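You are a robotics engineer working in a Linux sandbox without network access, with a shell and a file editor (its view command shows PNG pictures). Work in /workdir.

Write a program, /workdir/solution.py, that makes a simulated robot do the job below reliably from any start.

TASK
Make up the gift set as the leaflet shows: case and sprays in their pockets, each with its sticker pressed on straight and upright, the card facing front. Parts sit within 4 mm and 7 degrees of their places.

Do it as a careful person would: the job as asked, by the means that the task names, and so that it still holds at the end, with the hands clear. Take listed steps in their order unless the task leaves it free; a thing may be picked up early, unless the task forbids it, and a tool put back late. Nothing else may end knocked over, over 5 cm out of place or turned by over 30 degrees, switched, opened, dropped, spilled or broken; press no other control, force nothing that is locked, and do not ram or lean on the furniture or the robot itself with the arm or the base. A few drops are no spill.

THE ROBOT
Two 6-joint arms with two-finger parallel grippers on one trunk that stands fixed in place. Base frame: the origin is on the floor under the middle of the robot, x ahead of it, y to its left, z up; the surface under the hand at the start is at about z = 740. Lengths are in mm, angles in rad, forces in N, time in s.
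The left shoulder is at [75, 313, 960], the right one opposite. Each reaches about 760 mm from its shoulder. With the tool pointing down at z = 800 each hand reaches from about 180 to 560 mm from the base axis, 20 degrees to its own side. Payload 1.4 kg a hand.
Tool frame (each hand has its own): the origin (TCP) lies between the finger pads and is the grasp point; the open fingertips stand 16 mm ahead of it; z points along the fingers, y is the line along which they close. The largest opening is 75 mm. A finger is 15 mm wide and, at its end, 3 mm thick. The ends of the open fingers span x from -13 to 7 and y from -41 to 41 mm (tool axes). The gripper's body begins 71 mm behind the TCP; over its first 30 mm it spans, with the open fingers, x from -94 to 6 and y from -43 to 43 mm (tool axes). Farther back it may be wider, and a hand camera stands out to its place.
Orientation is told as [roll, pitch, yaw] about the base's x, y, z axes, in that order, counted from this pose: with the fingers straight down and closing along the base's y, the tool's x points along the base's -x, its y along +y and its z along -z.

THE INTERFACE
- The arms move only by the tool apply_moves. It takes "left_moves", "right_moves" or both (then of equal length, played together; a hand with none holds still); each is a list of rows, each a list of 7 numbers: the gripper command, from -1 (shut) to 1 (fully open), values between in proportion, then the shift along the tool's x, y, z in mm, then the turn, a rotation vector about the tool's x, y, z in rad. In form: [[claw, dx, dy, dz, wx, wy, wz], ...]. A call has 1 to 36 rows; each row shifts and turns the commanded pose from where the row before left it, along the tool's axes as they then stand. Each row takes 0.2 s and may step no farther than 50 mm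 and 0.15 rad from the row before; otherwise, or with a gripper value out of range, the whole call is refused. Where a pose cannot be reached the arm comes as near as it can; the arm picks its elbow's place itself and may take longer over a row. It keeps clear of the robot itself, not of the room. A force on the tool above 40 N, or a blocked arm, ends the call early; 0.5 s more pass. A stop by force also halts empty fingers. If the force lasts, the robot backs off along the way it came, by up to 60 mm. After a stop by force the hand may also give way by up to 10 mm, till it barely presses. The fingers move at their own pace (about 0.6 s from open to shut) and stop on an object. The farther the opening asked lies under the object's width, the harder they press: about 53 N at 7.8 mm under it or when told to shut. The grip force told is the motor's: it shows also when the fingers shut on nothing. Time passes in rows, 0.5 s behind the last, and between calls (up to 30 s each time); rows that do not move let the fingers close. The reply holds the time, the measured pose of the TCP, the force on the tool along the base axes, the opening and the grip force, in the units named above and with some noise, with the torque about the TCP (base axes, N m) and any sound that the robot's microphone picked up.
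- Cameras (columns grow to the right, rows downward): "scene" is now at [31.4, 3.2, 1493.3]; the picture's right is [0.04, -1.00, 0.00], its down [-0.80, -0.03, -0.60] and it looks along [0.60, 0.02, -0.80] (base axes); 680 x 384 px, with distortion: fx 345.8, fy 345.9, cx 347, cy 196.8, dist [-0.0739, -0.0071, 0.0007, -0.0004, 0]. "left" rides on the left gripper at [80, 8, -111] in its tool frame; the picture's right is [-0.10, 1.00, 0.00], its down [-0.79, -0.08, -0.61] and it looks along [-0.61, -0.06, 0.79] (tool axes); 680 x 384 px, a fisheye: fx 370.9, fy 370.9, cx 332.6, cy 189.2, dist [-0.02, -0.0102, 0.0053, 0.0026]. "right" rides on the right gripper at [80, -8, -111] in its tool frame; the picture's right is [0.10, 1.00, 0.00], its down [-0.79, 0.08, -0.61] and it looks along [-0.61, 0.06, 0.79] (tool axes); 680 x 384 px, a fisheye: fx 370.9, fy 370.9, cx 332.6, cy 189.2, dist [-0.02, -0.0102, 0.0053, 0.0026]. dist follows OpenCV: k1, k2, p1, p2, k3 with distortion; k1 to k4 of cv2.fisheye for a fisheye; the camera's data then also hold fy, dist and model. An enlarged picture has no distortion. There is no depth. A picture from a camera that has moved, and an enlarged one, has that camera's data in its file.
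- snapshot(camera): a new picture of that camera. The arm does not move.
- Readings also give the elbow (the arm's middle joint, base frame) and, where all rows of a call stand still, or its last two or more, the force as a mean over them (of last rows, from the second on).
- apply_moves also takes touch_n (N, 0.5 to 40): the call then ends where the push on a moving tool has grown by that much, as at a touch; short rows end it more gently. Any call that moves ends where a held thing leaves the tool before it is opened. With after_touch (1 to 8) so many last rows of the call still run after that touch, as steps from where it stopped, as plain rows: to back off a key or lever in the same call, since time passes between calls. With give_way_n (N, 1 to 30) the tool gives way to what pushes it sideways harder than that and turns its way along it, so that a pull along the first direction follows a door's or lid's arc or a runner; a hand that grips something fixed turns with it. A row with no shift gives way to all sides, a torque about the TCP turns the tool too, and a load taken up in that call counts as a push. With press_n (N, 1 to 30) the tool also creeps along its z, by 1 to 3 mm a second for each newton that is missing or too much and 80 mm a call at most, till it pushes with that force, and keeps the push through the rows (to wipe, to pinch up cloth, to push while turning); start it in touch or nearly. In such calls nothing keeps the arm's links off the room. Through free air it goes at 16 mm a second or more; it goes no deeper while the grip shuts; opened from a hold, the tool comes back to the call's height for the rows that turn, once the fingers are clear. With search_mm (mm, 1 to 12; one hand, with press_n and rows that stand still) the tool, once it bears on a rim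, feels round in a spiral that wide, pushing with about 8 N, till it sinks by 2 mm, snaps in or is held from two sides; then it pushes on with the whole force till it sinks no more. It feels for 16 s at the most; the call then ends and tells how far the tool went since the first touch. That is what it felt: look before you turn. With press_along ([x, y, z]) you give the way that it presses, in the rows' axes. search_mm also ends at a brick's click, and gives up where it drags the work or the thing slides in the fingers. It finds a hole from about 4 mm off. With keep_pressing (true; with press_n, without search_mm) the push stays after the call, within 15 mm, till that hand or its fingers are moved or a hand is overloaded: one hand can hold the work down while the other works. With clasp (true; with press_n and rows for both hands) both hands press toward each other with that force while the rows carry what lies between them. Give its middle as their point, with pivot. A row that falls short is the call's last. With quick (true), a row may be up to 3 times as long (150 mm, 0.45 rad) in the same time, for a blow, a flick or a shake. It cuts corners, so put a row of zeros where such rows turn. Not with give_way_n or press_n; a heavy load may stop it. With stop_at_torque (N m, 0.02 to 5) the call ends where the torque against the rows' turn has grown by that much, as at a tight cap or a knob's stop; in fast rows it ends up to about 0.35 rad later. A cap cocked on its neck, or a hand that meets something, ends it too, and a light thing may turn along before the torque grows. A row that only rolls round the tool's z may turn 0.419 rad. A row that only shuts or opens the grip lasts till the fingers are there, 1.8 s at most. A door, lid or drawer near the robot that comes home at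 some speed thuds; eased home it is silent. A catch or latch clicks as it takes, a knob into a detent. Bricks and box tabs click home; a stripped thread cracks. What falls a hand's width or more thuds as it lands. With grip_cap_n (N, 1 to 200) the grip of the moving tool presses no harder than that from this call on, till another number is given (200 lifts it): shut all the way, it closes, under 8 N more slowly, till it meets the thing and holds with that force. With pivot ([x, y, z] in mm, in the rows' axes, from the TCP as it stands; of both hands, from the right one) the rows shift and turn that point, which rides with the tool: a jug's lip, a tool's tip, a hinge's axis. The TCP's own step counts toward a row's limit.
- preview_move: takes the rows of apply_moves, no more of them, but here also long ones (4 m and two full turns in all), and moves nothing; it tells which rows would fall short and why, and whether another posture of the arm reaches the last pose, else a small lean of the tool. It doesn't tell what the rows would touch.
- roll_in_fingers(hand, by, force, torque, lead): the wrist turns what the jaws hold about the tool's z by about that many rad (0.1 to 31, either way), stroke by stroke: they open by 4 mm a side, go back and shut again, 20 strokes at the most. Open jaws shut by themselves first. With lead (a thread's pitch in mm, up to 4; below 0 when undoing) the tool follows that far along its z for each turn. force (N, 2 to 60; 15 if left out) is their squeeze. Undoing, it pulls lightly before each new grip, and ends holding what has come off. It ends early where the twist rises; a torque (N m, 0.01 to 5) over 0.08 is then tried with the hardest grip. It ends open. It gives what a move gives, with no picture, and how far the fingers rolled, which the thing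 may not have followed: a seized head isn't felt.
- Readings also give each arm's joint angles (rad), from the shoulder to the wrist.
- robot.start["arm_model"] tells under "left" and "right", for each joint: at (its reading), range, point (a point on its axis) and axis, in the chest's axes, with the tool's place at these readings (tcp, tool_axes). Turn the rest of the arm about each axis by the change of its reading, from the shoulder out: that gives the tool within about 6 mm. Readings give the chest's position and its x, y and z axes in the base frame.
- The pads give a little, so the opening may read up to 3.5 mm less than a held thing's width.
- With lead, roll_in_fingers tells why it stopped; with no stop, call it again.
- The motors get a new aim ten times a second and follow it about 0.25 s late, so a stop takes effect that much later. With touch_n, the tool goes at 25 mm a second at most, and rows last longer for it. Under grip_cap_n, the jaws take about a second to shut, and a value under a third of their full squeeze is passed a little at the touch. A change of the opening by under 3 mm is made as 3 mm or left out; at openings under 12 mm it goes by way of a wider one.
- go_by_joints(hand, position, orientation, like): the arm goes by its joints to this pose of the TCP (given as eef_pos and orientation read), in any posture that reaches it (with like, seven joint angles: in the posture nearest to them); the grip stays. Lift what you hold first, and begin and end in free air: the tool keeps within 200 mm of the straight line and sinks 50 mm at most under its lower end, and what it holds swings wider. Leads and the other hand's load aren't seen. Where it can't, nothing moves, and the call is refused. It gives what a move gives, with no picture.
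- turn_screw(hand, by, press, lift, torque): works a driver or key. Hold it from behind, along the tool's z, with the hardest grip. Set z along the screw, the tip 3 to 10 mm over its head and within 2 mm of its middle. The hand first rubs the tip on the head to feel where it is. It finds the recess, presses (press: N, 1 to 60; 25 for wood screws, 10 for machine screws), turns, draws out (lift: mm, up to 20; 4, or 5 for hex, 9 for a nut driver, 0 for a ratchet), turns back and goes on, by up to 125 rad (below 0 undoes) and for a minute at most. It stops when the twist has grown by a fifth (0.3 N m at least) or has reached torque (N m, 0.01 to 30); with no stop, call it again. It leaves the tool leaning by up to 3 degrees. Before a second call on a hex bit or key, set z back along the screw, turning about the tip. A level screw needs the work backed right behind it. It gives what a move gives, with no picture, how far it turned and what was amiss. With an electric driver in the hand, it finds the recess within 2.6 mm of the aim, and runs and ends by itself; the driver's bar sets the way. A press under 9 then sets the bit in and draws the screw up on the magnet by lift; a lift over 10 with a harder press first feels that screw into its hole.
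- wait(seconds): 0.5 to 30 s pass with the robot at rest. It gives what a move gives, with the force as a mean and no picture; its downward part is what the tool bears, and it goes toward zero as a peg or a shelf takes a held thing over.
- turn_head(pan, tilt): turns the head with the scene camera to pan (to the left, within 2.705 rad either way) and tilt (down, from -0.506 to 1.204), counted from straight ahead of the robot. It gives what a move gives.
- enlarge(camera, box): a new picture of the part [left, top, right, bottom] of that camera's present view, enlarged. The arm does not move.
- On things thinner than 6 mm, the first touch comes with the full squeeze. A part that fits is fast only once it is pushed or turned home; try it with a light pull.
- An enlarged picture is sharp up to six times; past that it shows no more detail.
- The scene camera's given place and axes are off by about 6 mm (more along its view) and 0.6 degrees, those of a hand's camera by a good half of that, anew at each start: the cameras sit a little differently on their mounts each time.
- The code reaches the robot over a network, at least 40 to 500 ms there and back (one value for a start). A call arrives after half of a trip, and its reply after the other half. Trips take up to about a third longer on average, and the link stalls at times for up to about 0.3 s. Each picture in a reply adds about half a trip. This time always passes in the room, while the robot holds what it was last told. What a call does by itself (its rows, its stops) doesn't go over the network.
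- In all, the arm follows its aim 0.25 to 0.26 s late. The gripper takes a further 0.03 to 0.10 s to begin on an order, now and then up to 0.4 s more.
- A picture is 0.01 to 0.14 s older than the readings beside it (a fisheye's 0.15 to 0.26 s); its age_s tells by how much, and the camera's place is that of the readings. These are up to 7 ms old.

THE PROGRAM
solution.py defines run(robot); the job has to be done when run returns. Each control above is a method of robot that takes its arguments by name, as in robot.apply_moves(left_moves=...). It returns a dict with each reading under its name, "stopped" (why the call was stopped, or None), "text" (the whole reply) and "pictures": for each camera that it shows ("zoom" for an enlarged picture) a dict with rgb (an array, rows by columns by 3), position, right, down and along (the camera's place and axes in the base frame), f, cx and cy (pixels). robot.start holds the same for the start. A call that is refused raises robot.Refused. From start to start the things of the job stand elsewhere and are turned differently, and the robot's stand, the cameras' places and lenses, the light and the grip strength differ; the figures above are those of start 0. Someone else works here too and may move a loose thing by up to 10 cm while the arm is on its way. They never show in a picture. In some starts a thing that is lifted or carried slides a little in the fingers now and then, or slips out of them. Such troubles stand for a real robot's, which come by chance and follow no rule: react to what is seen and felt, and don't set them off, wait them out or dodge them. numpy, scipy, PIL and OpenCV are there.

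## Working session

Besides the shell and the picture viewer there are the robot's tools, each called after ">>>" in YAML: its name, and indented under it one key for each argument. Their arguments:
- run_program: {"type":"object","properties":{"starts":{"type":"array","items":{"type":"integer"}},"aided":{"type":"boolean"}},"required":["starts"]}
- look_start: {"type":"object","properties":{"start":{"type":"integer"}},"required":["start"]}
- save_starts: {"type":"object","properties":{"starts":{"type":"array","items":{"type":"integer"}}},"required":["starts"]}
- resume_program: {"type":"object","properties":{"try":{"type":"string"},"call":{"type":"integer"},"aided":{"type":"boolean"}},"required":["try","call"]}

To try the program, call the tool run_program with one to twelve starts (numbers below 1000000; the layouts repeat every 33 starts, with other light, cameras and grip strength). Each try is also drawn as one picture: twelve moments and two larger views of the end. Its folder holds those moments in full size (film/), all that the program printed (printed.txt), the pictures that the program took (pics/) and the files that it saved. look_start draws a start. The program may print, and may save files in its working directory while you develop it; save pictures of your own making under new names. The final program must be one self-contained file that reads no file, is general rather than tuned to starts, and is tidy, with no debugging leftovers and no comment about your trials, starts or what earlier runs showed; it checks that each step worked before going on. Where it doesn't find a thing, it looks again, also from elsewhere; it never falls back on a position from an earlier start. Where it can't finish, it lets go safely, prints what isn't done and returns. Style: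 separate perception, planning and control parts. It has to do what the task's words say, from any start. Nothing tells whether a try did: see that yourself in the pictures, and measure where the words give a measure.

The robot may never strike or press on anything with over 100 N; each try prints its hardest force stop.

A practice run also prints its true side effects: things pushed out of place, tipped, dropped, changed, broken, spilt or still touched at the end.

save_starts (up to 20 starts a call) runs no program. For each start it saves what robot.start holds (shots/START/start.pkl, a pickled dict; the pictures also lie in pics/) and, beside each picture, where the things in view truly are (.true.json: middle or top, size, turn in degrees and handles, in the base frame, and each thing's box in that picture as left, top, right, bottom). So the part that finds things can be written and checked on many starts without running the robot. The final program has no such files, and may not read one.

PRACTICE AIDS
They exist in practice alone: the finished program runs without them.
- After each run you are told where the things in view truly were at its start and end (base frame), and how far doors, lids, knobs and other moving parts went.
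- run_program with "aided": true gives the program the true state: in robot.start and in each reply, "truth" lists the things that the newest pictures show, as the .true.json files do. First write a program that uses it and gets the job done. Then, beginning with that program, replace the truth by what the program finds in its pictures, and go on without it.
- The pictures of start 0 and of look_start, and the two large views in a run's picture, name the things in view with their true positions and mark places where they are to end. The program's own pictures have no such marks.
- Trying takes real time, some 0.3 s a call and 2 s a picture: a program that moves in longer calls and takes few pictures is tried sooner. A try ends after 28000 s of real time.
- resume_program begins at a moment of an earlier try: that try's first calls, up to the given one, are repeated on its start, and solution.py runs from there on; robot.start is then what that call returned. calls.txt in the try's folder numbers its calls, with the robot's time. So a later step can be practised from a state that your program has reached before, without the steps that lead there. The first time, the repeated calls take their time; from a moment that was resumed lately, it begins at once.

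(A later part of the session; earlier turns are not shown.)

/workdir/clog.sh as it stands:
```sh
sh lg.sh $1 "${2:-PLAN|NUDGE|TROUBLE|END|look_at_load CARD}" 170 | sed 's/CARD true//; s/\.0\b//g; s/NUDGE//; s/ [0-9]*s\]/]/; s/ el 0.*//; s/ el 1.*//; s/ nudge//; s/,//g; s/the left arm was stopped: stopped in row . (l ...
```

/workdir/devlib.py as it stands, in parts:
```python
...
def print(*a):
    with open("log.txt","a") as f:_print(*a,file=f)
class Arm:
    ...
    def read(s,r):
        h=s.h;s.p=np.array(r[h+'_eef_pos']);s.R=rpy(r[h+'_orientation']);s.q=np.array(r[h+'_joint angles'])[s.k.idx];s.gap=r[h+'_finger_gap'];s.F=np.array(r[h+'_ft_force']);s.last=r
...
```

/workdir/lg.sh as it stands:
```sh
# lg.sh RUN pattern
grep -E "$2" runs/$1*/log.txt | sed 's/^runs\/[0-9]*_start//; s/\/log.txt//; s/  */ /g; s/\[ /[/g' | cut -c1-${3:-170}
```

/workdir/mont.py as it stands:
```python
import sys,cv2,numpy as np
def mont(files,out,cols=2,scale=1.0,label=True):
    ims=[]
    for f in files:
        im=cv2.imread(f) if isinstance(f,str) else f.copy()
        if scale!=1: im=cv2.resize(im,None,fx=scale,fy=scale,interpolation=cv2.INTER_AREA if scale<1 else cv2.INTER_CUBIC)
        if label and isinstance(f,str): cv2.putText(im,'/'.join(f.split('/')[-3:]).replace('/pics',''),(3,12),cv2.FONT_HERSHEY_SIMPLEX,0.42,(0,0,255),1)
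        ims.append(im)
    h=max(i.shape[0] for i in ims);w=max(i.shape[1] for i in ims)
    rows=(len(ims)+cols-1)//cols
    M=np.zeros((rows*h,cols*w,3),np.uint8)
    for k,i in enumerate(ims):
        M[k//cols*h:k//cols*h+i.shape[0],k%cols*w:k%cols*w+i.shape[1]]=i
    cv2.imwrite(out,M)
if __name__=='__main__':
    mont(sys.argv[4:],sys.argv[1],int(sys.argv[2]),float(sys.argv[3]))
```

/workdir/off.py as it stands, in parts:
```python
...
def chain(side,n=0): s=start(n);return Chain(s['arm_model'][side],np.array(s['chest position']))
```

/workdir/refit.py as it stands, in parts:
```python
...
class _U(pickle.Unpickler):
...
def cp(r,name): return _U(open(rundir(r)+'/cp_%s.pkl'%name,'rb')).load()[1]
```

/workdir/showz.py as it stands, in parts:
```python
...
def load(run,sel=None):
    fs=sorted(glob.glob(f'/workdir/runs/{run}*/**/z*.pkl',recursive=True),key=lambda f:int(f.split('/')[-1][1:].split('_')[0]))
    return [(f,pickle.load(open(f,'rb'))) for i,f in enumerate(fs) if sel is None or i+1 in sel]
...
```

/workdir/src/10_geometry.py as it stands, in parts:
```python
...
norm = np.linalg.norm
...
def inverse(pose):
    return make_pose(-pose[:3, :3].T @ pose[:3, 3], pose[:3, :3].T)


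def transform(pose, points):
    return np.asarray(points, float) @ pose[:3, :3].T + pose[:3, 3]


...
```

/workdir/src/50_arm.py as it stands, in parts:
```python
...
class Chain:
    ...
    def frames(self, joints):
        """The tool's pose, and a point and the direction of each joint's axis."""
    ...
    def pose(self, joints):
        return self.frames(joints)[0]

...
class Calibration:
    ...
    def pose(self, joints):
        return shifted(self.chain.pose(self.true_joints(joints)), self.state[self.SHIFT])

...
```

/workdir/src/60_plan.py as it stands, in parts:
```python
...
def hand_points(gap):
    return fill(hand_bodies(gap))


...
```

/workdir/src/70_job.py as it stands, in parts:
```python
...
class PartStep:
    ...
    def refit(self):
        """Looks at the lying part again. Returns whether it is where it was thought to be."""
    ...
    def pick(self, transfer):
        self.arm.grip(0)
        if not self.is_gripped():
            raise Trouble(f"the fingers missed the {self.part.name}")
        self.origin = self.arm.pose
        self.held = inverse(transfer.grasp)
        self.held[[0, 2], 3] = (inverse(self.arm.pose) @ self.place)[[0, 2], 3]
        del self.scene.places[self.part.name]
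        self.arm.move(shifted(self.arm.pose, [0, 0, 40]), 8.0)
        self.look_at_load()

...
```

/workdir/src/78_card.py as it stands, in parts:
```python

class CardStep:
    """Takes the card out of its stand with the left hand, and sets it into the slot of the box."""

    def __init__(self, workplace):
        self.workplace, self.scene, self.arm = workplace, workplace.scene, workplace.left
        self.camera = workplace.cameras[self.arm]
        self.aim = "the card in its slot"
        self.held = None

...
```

```bash
cd /workdir; sh lg.sh 061_start1/ 'TROUBLE|TEXT|STOPPED|CHECKPOINT|SHORT' 260 2>/dev/null | head -5; for s in 1 5 16; do echo == $s; grep -E 'TROUBLE|TEXT|STOPPED|CHECKPOINT|SHORT' runs/061_start$s/log.txt | cut -c1-260 | head -9; done
```

```text
== 1
[39 47s] CHECKPOINT yellow call 39
[74 91s] CHECKPOINT blue call 74
[115 146s] TEXT ['left hand out of reach, approached as far as the arm can: row 1 (row 1: the arm would meet the other arm; short by 5.0 mm and 0.017 rad)']
[115 146s] TROUBLE the left arm was stopped: it cannot go there
[117 148s] TEXT ['left hand out of reach, approached as far as the arm can: row 1 (row 1: the arm would meet the other arm; short by 14.0 mm and 0.0 rad)']
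[117 148s] TROUBLE the left arm was stopped: it cannot go there
[117 148s] CHECKPOINT pink call 117
[119 152s] TEXT ['left hand out of reach, approached as far as the arm can: row 1 (row 1: the arm would meet the other arm; short by 23.0 mm and 0.017 rad)']
[119 152s] TROUBLE the left arm was stopped: it cannot go there
== 5
[39 54s] CHECKPOINT yellow call 39
[77 105s] CHECKPOINT blue call 77
[100 146s] TEXT ['left hand out of reach, approached as far as the arm can: row 4 (row 4: the arm would meet the other arm; short by 5.0 mm and 0.0 rad)']
[100 146s] TROUBLE the left arm was stopped: it cannot go there
[102 148s] TEXT ['left hand out of reach, approached as far as the arm can: row 1 (row 1: the arm would meet the other arm; short by 13.0 mm and 0.0 rad)']
[102 148s] TROUBLE the left arm was stopped: it cannot go there
[102 148s] CHECKPOINT pink call 102
[104 153s] TEXT ['left hand out of reach, approached as far as the arm can: row 1 (row 1: the arm would meet the other arm; short by 17.0 mm and 0.017 rad)']
[104 153s] TROUBLE the left arm was stopped: it cannot go there
== 16
[39 61s] CHECKPOINT yellow call 39
[71 112s] CHECKPOINT blue call 71
[75 123s] TROUBLE the blue spray is no longer where it was
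[107 184s] TEXT ['left hand out of reach, approached as far as the arm can: row 2 (row 2: the arm would meet the other arm; short by 3.0 mm and 0.017 rad)']
[107 184s] TROUBLE the left arm was stopped: it cannot go there
[141 253s] TEXT ['left hand out of reach, approached as far as the arm can: row 1 (row 1: the arm would meet the other arm; short by 10.0 mm and 0.017 rad)']
[141 253s] TROUBLE the left arm was stopped: it cannot go there
[142 254s] TEXT ['left hand out of reach, approached as far as the arm can: row 1 (row 1: the arm would meet the other arm; short by 20.0 mm and 0.017 rad)']
[142 254s] TROUBLE the left arm was stopped: it cannot go there
```

```bash
cd /workdir && cat > t32.py <<'E'
exec(open('/workdir/refit.py').read())
from scipy.spatial import cKDTree
def sends(r):
    f=open('runs/%s/stiff.pkl'%r,'rb');R=[]
    while True:
        try: R.append(pickle.load(f))
        except EOFError: return R
W=cp('061_start1','pink')
def dist(a,b):
    A=transform(a,hand_points(75));B=transform(b,hand_points(75));d,i=cKDTree(A).query(B);k=d.argmin()
    return '%.0f'%d[k],transform(inverse(a),A[i[k]]).round(),transform(inverse(b),B[k]).round()
for r,c in(('061_start1','pink'),('061_start5','pink'),('061_start16','pink')):
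    W=cp(r,c);a,b=W.left.read_pose,W.right.read_pose
    print(r,a[:3,3],a[:3,2].round(2),a[:3,0].round(2),b[:3,3],dist(a,b),'true',dist(W.left.pose,W.right.pose)[0])
    print('  L',W.left.chain.frames(W.left.joints)[1][2:].round().tolist(),'\n  R',W.right.chain.frames(W.right.joints)[1][2:].round().tolist())
for r in sorted(glob.glob('runs/061_start*')):
    J={};best=(1e9,)
    for side,cmd,j,F,T,by in sends(r[5:]):
        J[side]=getattr(W,side).chain.pose(j)
        if len(J)==2 and norm(J['left'][:3,3]-J['right'][:3,3])<260:
            d=dist(J['left'],J['right'])
            if float(d[0])<best[0]: best=(float(d[0]),by,side,d[1],d[2])
    print(r[5:],best)
E
python3 t32.py; grep -E "^(9[0-9]|100) " runs/061_start5/moves.txt | cut -c1-100
```

```text
061_start1 [ 475.7 -128.9  798.8] [ 0.8  0.1 -0.7] [-0.7  0.1 -0.8] [ 455.2 -253.1  901.9] ('40', array([-94., -61., -72.]), array([-10., -38.,  12.])) true 48
  L [[215.0, 85.0, 1057.0], [359.0, -115.0, 1005.0], [400.0, -173.0, 960.0], [407.0, -142.0, 918.0]] 
  R [[199.0, -313.0, 1195.0], [441.0, -337.0, 1126.0], [481.0, -341.0, 1052.0], [445.0, -312.0, 1026.0]]
061_start5 [ 446.5 -131.9  808. ] [ 0.7 -0.  -0.7] [-0.7  0.  -0.7] [ 456.3 -253.7  907.1] ('43', array([-46., -60., -72.]), array([-5., 38., 16.])) true 50
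  L [[203.0, 96.0, 1091.0], [341.0, -103.0, 1022.0], [382.0, -161.0, 977.0], [387.0, -133.0, 933.0]] 
  R [[191.0, -313.0, 1199.0], [432.0, -338.0, 1129.0], [476.0, -343.0, 1058.0], [441.0, -314.0, 1030.0]]
061_start16 [ 465.4 -131.1  806.9] [ 0.7  0.  -0.7] [-0.7 -0.  -0.7] [ 455.6 -254.6  899.9] ('51', array([-26., -60., -72.]), array([-5., 38., 16.])) true 59
  L [[212.0, 96.0, 1081.0], [358.0, -100.0, 1021.0], [401.0, -158.0, 977.0], [405.0, -130.0, 931.0]] 
  R [[210.0, -314.0, 1189.0], [452.0, -337.0, 1125.0], [490.0, -341.0, 1050.0], [452.0, -313.0, 1025.0]]
061_start0 (0.0, 'g', 'left', array([  8., -46., -21.]), array([-39., -46., -24.]))
061_start1 (0.0, 'swing', 'left', array([  8., -48., -33.]), array([-54., -38., -37.]))
061_start10 (0.0, 'swing', 'left', array([-10., -40.,   3.]), array([  5., -38.,  -9.]))
061_start11 (0.0, 'push', 'left', array([-12., -51., -41.]), array([ -3., -40.,   1.]))
061_start12 (0.0, 'move', 'left', array([  2., -39., -18.]), array([  1., -38.,  -4.]))
061_start15 (0.0, 'push', 'left', array([  8., -48., -33.]), array([-17., -38.,   1.]))
061_start16 (47.0, 'move', 'left', array([-12., -60., -72.]), array([-10.,  38.,  12.]))
061_start2 (0.0, 'swing', 'left', array([-21., -42.,  -5.]), array([  6., -41.,   4.]))
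061_start4 (0.0, 'move', 'left', array([ -4., -41., -21.]), array([ -5., -38.,  16.]))
061_start5 (1.0, 'swing', 'left', array([-17., -44., -15.]), array([-13., -38.,  -3.]))
061_start7 (1.0, 'push', 'left', array([  9., -44., -50.]), array([  2., -45., -18.]))
061_start8 (1.0, 'g', 'right', array([  8., -50., -47.]), array([  2., -38., -18.]))
91 l put to [ 479.3 -120.7  811.3] len 15.4 err [-2.2  2.6 -3. ] [0.5 0.5 0.1]deg F [-4.8  6.2 -1. ]
94 l put to [ 479.8 -120.7  806.7] len 4.3 err [-2.5  2.2 -2.9] [0.7 0.6 0.1]deg F [-5.8 10.4  0.2] 
95 l settle to [ 479.8 -120.7  806.7] len 4.4 err [-1.1  0.7 -2.6] [ 0.5  0.3 -0.3]deg F [ 2.7 -5.8 
96 l settle to [ 479.8 -120.7  806.7] len 2.9 err [-1.4  1.  -3.1] [0.3 0.3 0.1]deg F [ 0.3 -0.3 -1.
97 l settle to [ 479.8 -120.7  806.7] len 3.6 err [ 0.2 -0.9  0.5] [ 0.  -0.1 -0.1]deg F [ 5.6 -9.2 
98 l put to [ 479.8 -120.7  786.7] len 20.5 err [-0.1 -0.5  5.4] [-0.3 -0.3 -0.1]deg F [ 2.1 -3.9  1
```

```bash
cd /workdir && for s in 0 2 15 1; do echo == $s; sed -n '/CHECKPOINT card/,$p' runs/061_start$s/log.txt | grep -E 'TROUBLE|TEXT|CHECKPOINT|SHORT|> CardStep [adil][pren]|look_at_load CARD|card_is' | grep -v "TEXT.*held thing" | sed 's/  */ /g; s/\.0\b//g; s/CARD true//; s/the left arm was stopped: stopped in row//; s/; the commanded.*//; s/CardStep//; s/look_at_load//' | cut -c1-150 | head -22; done
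```

```text
== 0
[446 727s] CHECKPOINT card call 446
[453 736s] >  approach
[461 749s] >  draw_out
[467 764s] TROUBLE  7 (left hand): the held thing left the tool
[472 775s] TROUBLE the card is not seen in the fingers
[472 775s] >  let_go
[484 797s] TROUBLE the card was not found
[484 797s] >  let_go
[494 812s] TROUBLE the card was not found
[494 812s] >  let_go
[508 822s] fit 139 card_is_in_slot v [178] sup 0.00 seen 0.65 d [0. 0. 0.] [0. 0. 0.]deg -> [578.6 -3.3 753. ] rpy[ 0. 0. -0.5]
== 2
[348 587s] CHECKPOINT card call 348
[355 596s] >  approach
[363 611s] >  draw_out
[366 618s] SHORT left [ -3. -1.6 -22.1] [ 0.9 2.7 -0.1]deg from [-0.41 1.29 0.7 0.95 0.83 1.68] to [-0.41 1.24 0.69 0.99 0.84 1.69] got [-0.4 1.29 0.6
[371 628s] >  draw_out
[377 637s] TROUBLE  3 (left hand): the held thing left the tool
[378 640s] SHORT left [16.7 3.7 43.8] [ 0.7 -8.1 -0.6]deg from [-0.41 1.23 0.61 1.03 0.83 1.69] to [-0.41 1.3 0.66 0.96 0.84 1.69] got [-0.41 1.24 0.6
[382 647s]   [651, 365, 811] yaw 28 tilt 23 bel [650.3 365.1 811. ] [ 2.5 -23. 26.7] tip in card [ 2.4 31.3 123.6]
[382 647s] >  insert
[382 647s] TROUBLE the left hand has no clear way
[382 647s] TROUBLE a pose is out of reach
[382 647s] >  let_go
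[398 665s] fit 113 card_is_in_slot v [141] sup 0.00 seen 0.65 d [0. 0. 0.] [0. 0. 0.]deg -> [560.2 56.3 753. ] rpy[ 0. 0. -0.1]
== 15
[357 632s] CHECKPOINT card call 357
[364 641s] >  approach
[371 656s] >  draw_out
[379 674s] >  draw_out
[387 686s] >  draw_out
[395 698s] TROUBLE the card does not come out of its stand
[395 698s] >  let_go
[417 734s] >  approach
[423 747s] >  draw_out
[426 755s] SHORT left [-13. -4.4 -15. ] [-1. 3.8 -0.3]deg from [-0.4 0.97 1.36 0.65 0.86 1.68] to [-0.4 0.92 1.32 0.69 0.88 1.69] got [-0.4 0.94 1.34 
[427 758s] SHORT left [-11.7 -3.5 -15. ] [-0.7 3.8 -0. ]deg from [-0.4 0.94 1.34 0.73 0.89 1.69] to [-0.4 0.91 1.32 0.71 0.87 1.69] got [-0.4 0.92 1.3
[428 760s] SHORT left [-11. -4.9 -14.9] [-0.6 3.5 -0. ]deg from [-0.4 0.92 1.33 0.74 0.89 1.69] to [-0.4 0.9 1.31 0.72 0.87 1.69] got [-0.4 0.91 1.33 
[429 763s] TROUBLE  8 (left hand): the held thing left the tool
[430 764s] TROUBLE  1 (left hand): the held thing left the tool
[434 770s]   [582, 339, 812] yaw 29 tilt 13 bel [623.6 333.5 812.7] [ -0.1 -13.7 29.4] tip in card [ 0.7 45.9 114.2]
[434 770s] >  insert
[440 778s]   [519, 22, 857] yaw 6 tilt 1 bel [561. 16.7 856.5] [ 0.8 -0.2 5.4] tip in card [ -0.2 42.4 116.8]
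[443 780s]   [520, 17, 844] yaw 6 tilt 1 bel [561.6 11.9 843.6] [0.3 0.1 6. ] tip in card [ -0.2 42.3 116.1]
[446 782s]   [519, 17, 836] yaw 7 tilt 1 bel [561.5 12. 835.7] [0.4 0.6 6.1] tip in card [ -0.6 42.4 116.8]
[451 790s] >  let_go
[455 800s] fit 117 card_is_in_slot v [152] sup 0.93 seen 0.65 d [-0.7 -0.3 0.7] [-0.1 0.5 0.2]deg -> [519.6 20.4 753.7] rpy[-0. 0.5 6.4]
[467 805s] fit 128 card_is_in_slot v [163] sup 0.93 seen 0.65 d [-0.6 -0.2 0.6] [-0.1 0.5 0.2]deg -> [519.7 20.5 753.6] rpy[-0. 0.5 6.4]
== 1
[286 494s] CHECKPOINT card call 286
[294 504s] >  approach
[300 518s] >  draw_out
[303 527s] TROUBLE  11 (left hand): the held thing left the tool
[308 536s]   [621, 256, 838] yaw 18 tilt 6 bel [620.9 257.7 838.2] [ 0.9 -6.3 17.9] tip in card [-0.5 25.8 83.2]
[308 536s] >  insert
[312 543s]   [562, -48, 857] yaw -1 tilt 2 bel [562.6 -47.2 856.1] [ 1. 0.4 -0.9] tip in card [-1.3 29.4 85.9]
[315 545s]   [565, -42, 843] yaw 1 tilt 1 bel [565.5 -41. 842.6] [0.3 0.2 0.4] tip in card [-3.4 26.4 85.1]
[318 548s]   [559, -49, 835] yaw 0 tilt 1 bel [559.5 -47.9 833.4] [ 0.3 0.3 -0.8] tip in card [-1. 29.8 86.2]
[321 553s] TROUBLE the card does not go into its slot
[322 556s] >  insert
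[325 556s]   [566, -41, 862] yaw 1 tilt 1 bel [566.5 -40. 861.2] [ 0.6 -0.1 0.5] tip in card [-3.7 25. 86.2]
[328 559s]   [558, -49, 841] yaw 0 tilt 1 bel [558.5 -48.6 839.7] [ 0.4 0.6 -0.7] tip in card [-0.8 29.7 86.4]
[331 561s]   [566, -42, 838] yaw 1 tilt 1 bel [566.3 -41.2 837.1] [0.2 0. 0.6] tip in card [-3.6 26.2 85.5]
[333 566s] TROUBLE the card does not go into its slot
[334 568s] >  insert
[337 569s]   [560, -48, 861] yaw 0 tilt 1 bel [560.2 -47.3 860. ] [ 0.8 -0. -0.7] tip in card [-1.9 28.7 84.6]
[340 572s]   [565, -42, 843] yaw 1 tilt 1 bel [564.8 -41.6 841.6] [0.5 0.5 0.5] tip in card [-3.4 26.1 85.6]
[343 574s]   [559, -49, 836] yaw 0 tilt 1 bel [559.7 -47.9 834.4] [ 0.4 -0. -0.8] tip in card [-1.3 29.9 85.8]
[349 581s] TROUBLE the card does not go into its slot
[350 584s] >  insert
[353 585s]   [564, -42, 859] yaw 1 tilt 1 bel [564.3 -40.8 857.6] [0. 0.1 0.4] tip in card [-3.3 25.9 85.8]
```

```bash
cd /workdir && cat > t28.py <<'E'
exec(open('/workdir/refit.py').read())
for r in sorted(glob.glob('runs/061_start*')):
    W=cp(r[5:]+'/','card') if 0 else _U(open(r+'/cp_card.pkl','rb')).load()[1]
    c=W.left.calibration;print(r[5:].ljust(12),c.state[6:12]*1e3,np.sqrt(np.diag(c.covariance))[6:12]*1e3,'R',W.right.calibration.state[6:12]*1e3,'shift',c.state[24]-(W.scene.box[0,3]-500))
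E
python3 t28.py; sed -i 's/for name in(.*/for name in("+base rot",):/; s/,\*(\[.tool.*/,"play",(Calibration.USUAL_PLAY+x[6:12]*[.002,.0007,.0007,.0015,.001,.003])*1e3)/' t30.py; python3 t30.py | sed 's/rms.*play/play/'; grep -E "^3(1[0-9]|2[01]) " runs/061_start1/moves.txt | cut -c1-100
```

```text
061_start0   [3.5 0.9 1.6 0.8 1.9 1.8] [0.5 0.4 0.6 1.  0.6 0.8] R [4.1 1.1 1.  1.3 2.4 0.8] shift -4.294455079643923
061_start1   [6.8 1.  0.7 1.6 1.9 2.5] [1.3 0.6 0.5 0.9 0.7 1.7] R [3.7 1.4 0.9 1.5 2.4 2. ] shift 0.1835800201422545
061_start10  [3.9 1.2 0.5 1.3 1.9 1.4] [1.7 0.4 0.6 0.9 0.7 1.2] R [3.8 1.5 0.7 1.5 2.5 1.7] shift 14.249655627302708
061_start11  [2.8 1.3 0.9 0.8 2.4 1.4] [0.3 0.4 0.5 0.8 0.8 1.2] R [3.8 1.3 0.9 0.8 2.4 0.6] shift -1.9051112598529443
061_start12  [3.9 3.  1.9 1.4 1.8 1.6] [0.4 0.4 0.5 0.8 0.6 0.8] R [4.1 1.6 0.9 2.4 3.2 1.8] shift -2.9113852976575387
061_start15  [3.1 0.6 1.  0.8 2.3 1.3] [1.6 0.4 0.5 0.8 0.7 0.9] R [3.7 1.5 1.2 1.1 2.  1.2] shift -28.96177695265811
061_start16  [2.8 0.1 0.5 0.8 1.3 0.8] [0.1 0.2 0.4 0.6 0.3 0.4] R [5.  1.  0.8 1.3 2.2 2.5] shift 6.258889020589844
061_start2   [3.4 1.1 1.1 1.3 1.8 1.8] [0.4 0.5 0.6 0.9 0.6 1.2] R [4.  1.4 1.1 1.3 2.4 2.3] shift -7.127282264717792
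061_start4   [3.4 1.9 1.7 1.1 1.  1.7] [0.4 0.4 0.5 0.9 0.5 0.7] R [4.  0.7 1.2 3.7 2.8 1.7] shift 6.034259602772634
061_start5   [3.  0.7 1.  1.4 1.5 1.2] [0.5 0.5 0.7 1.1 0.8 1.6] R [4.4 1.4 1.2 1.6 1.7 2. ] shift 1.7922452232509336
061_start7   [6.7 2.  0.6 0.4 2.  1.5] [0.9 0.5 0.6 1.  0.7 1.3] R [3.1 1.1 0.9 2.8 2.6 1.8] shift 7.837434202227271
061_start8   [4.  1.7 1.1 1.5 1.4 1.1] [0.6 0.5 0.6 0.9 0.5 0.9] R [3.1 1.6 0.6 1.  2.3 0.9] shift 14.45034509847737
5 left 22 +base rot cost 30 play [3.6 0.7 0.7 0.9 2.  2.2]
5 right 22 +base rot cost 23 play [3.5 1.3 0.7 1.4 2.1 1.7]
6 left 22 +base rot cost 31 play [3.9 0.9 1.3 0.9 2.3 2.6]
6 right 22 +base rot cost 25 play [3.3 0.5 1.2 0.9 2.6 2.4]
10 left 22 +base rot cost 36 play [3.9 1.1 1.  1.9 2.4 3.5]
10 right 22 +base rot cost 27 play [3.5 1.4 0.9 2.  2.3 2.6]
313 l insert to [562.   -0.6 881.2] len 12.2 err [ 0.3  0.9 -3. ] [0.5 0.2 0.2]deg F [ 0.2 -0.5 -1. 
316 l insert to [560.   -3.6 873.4] len 6.6 err [-0.7  0.5 -3.3] [ 0.3  0.2 -0.1]deg F [1.4 0.1 0.6]
319 l insert to [562.2  -0.2 873.5] len 5.4 err [-0.1  0.2 -3.4] [ 0.  -0.   0.3]deg F [ 9.1 -1.9 -2
320 l settle to [562.2  -0.2 873.5] len 3.4 err [-0.1  0.1  0.8] [0.1 0.2 0.1]deg F [-10.9   1.4   1
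321 l insert to [562.2  -0.2 859.5] len 14.8 err [-0.1 -0.7  7.5] [-0.5 -0.3 -0.1]deg F [0.1 0.9 4.9
```

```bash
cd /workdir && ls && wc -l src/*.py dev.py exp*.py && cat src/00_head.py src/10_geometry.py src/20_models.py
```

```text
__pycache__
build.sh
cal.pkl
calposes.py
clog.sh
data.py
dev.py
devlib.py
ed.py
exp.py
exp_card.py
exp_full.py
explib.py
fit0.py
fr.py
gen_cal.py
home0.py
kin.py
lg.sh
mont.py
off.py
old_64_plan_card.py
old_78_card.py
pics
plot.py
refit.py
runs
sends.py
shots
showf.py
showz.py
slog.sh
solution.py
src
start0
t1.py
t10.py
t11.py
t12.py
t13.py
t14.py
t15.py
t16.py
t17.py
t2.py
t20.py
t21.py
t22.py
t23.py
t24.py
t25.py
t26.py
t27.py
t28.py
t29.py
t3.py
t30.py
t31.py
t32.py
t4.py
t5.py
t6.py
t7.py
t8.py
t9.py
viz.py
    11 src/00_head.py
    99 src/10_geometry.py
    51 src/20_models.py
   183 src/30_fit.py
   125 src/35_things.py
   129 src/40_cameras.py
   238 src/45_scene.py
   294 src/50_arm.py
   183 src/60_plan.py
    68 src/62_plan_sticker.py
    35 src/64_plan_card.py
   277 src/70_job.py
   157 src/75_sticker.py
   115 src/78_card.py
    33 src/90_run.py
   105 dev.py
    16 exp.py
    18 exp_card.py
    16 exp_full.py
    26 explib.py
  2179 total
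"""Makes up the gift set: case and sprays into their pockets, stickers on, card into its slot."""

from collections import namedtuple
from contextlib import suppress
from functools import lru_cache, partial
from itertools import combinations

import cv2
import numpy as np
from scipy.spatial.transform import Rotation

# ---------------------------------------------------------------------------
# Geometry: poses are 4 x 4 matrices, twists are (shift in mm, turn in rad)
# ---------------------------------------------------------------------------

X, Y, Z = np.eye(3)
TOOL_DOWN = np.diag([-1.0, 1.0, -1.0])
norm = np.linalg.norm
rad = np.radians


def unit(vector):
    vector = np.asarray(vector, float)
    return vector / norm(vector)


def rotation(vector):
    return cv2.Rodrigues(np.asarray(vector, float))[0]


def rotation_vector(matrix):
    return Rotation.from_matrix(matrix).as_rotvec()


def make_pose(position=(0, 0, 0), axes=np.eye(3)):
    pose = np.eye(4)
    pose[:3, :3], pose[:3, 3] = axes, position
    return pose


def flat_pose(position, yaw):
    return make_pose(position, rotation(Z * yaw))


def axes_from(z, y):
    """Axes with the given z and a y as near as possible to the given one."""
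    z = unit(z)
    y = unit(y - z * np.dot(y, z))
    return np.column_stack([np.cross(y, z), y, z])


def inverse(pose):
    return make_pose(-pose[:3, :3].T @ pose[:3, 3], pose[:3, :3].T)


def transform(pose, points):
    return np.asarray(points, float) @ pose[:3, :3].T + pose[:3, 3]


def shifted(pose, shift):
    return make_pose(pose[:3, 3] + shift, pose[:3, :3])


def displaced(pose, twist):
    """The pose shifted, and turned about its own origin, in base axes."""
    return make_pose(pose[:3, 3] + twist[:3], rotation(twist[3:]) @ pose[:3, :3])


def difference(pose, reference):
    """The twist that takes the reference to the pose."""
    turn = rotation_vector(pose[:3, :3] @ reference[:3, :3].T)
    return np.concatenate([pose[:3, 3] - reference[:3, 3], turn])


def turn_about(axis, centre, point):
    """The twist at a point that a turn about an axis through a centre makes."""
    return np.concatenate([np.cross(axis, point - centre), axis])


def yaw_of(pose):
    return np.arctan2(pose[1, 0], pose[0, 0])


def upright(pose):
    return flat_pose(pose[:3, 3], yaw_of(pose))


def wrapped(angle):
    return (angle + np.pi) % (2 * np.pi) - np.pi


def ramp(value, low, high):
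    return np.clip((value - low) / (high - low), 0.0, 1.0)


def rounded_rectangle(length, width, radius=0.0):
    """Outline points (x along the length, y along the width)."""
    arc = np.linspace(0, np.pi / 2, 6) if radius else np.array([np.pi / 4])
    points = []
    for quarter, signs in enumerate([(1, 1), (-1, 1), (-1, -1), (1, -1)]):
        angles = arc + quarter * np.pi / 2
        corner = np.array(signs) * [length / 2 - radius, width / 2 - radius]
        points.append(corner + radius * np.column_stack([np.cos(angles), np.sin(angles)]))
    return np.vstack(points)


def at_height(outline, z):
    return np.column_stack([outline, np.full(len(outline), float(z))])


# ---------------------------------------------------------------------------
# What is known beforehand: the shapes of the gripper and of the things (mm)
# ---------------------------------------------------------------------------

FULL_OPENING = 75.0
TIP = 16.0
# Cross sections of a finger in the tool frame: z, x from, x to, thickness.
FINGER = [(16.0, -4.7, 5.0, 1.4), (11.8, -10.3, 7.8, 1.6), (-14.8, -29.1, 7.9, 6.3),
          (-50.3, -63.8, 8.6, 20.5), (-72.0, -94.0, 8.6, 23.0)]

TABLE_Z = 740.0
MAT_Z = 748.0
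BOX_Z = 772.0
LINER_Z = 814.3

# The frame of the box: origin in the middle of its top, x to the back, y to the left.
BOX_SIZE = (158.0, 236.0)
POCKET_X = -12.0
SLOT_X = 63.0
SLOT_DEPTH = 19.0
MAT_MIDDLE, MAT_SIZE = (45.0, 0.0), (290.0, 780.0)

# The frame of the card: origin in the middle of its lower edge, x through it, z up.
CARD_WIDTH, CARD_HEIGHT = 160.0, 122.0
CARD_TOP = np.array([[0, -CARD_WIDTH / 2, CARD_HEIGHT], [0, CARD_WIDTH / 2, CARD_HEIGHT]])
BAR_FLOOR_Z, BAR_TOP_Z = 750.0, 766.0


def finger_sections(gap, side):
    return [np.array([[x, side * (gap / 2 + y), z] for x in (back, front) for y in (0, thickness)])
            for z, back, front, thickness in FINGER]


def gripper_bodies(gap):
    """The gripper as convex bodies in the tool frame."""
    bodies = [cuboid((-94, -41, -90), (9, 41, -66))]
    for side in (-1, 1):
        sections = finger_sections(gap, side)
        bodies += [np.vstack(sections[:3]), np.vstack(sections[2:])]
    return bodies




def cuboid(low, high):
    return np.array([[x, y, z] for x in (low[0], high[0]) for y in (low[1], high[1]) for z in (low[2], high[2])], float)


def hand_bodies(gap):
    """The gripper with the wrist behind it and the camera on its stick."""
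    return gripper_bodies(gap) + [cuboid((-65, -38, -215), (30, 38, -90)), cuboid((30, -18, -135), (102, 18, -98))]
```

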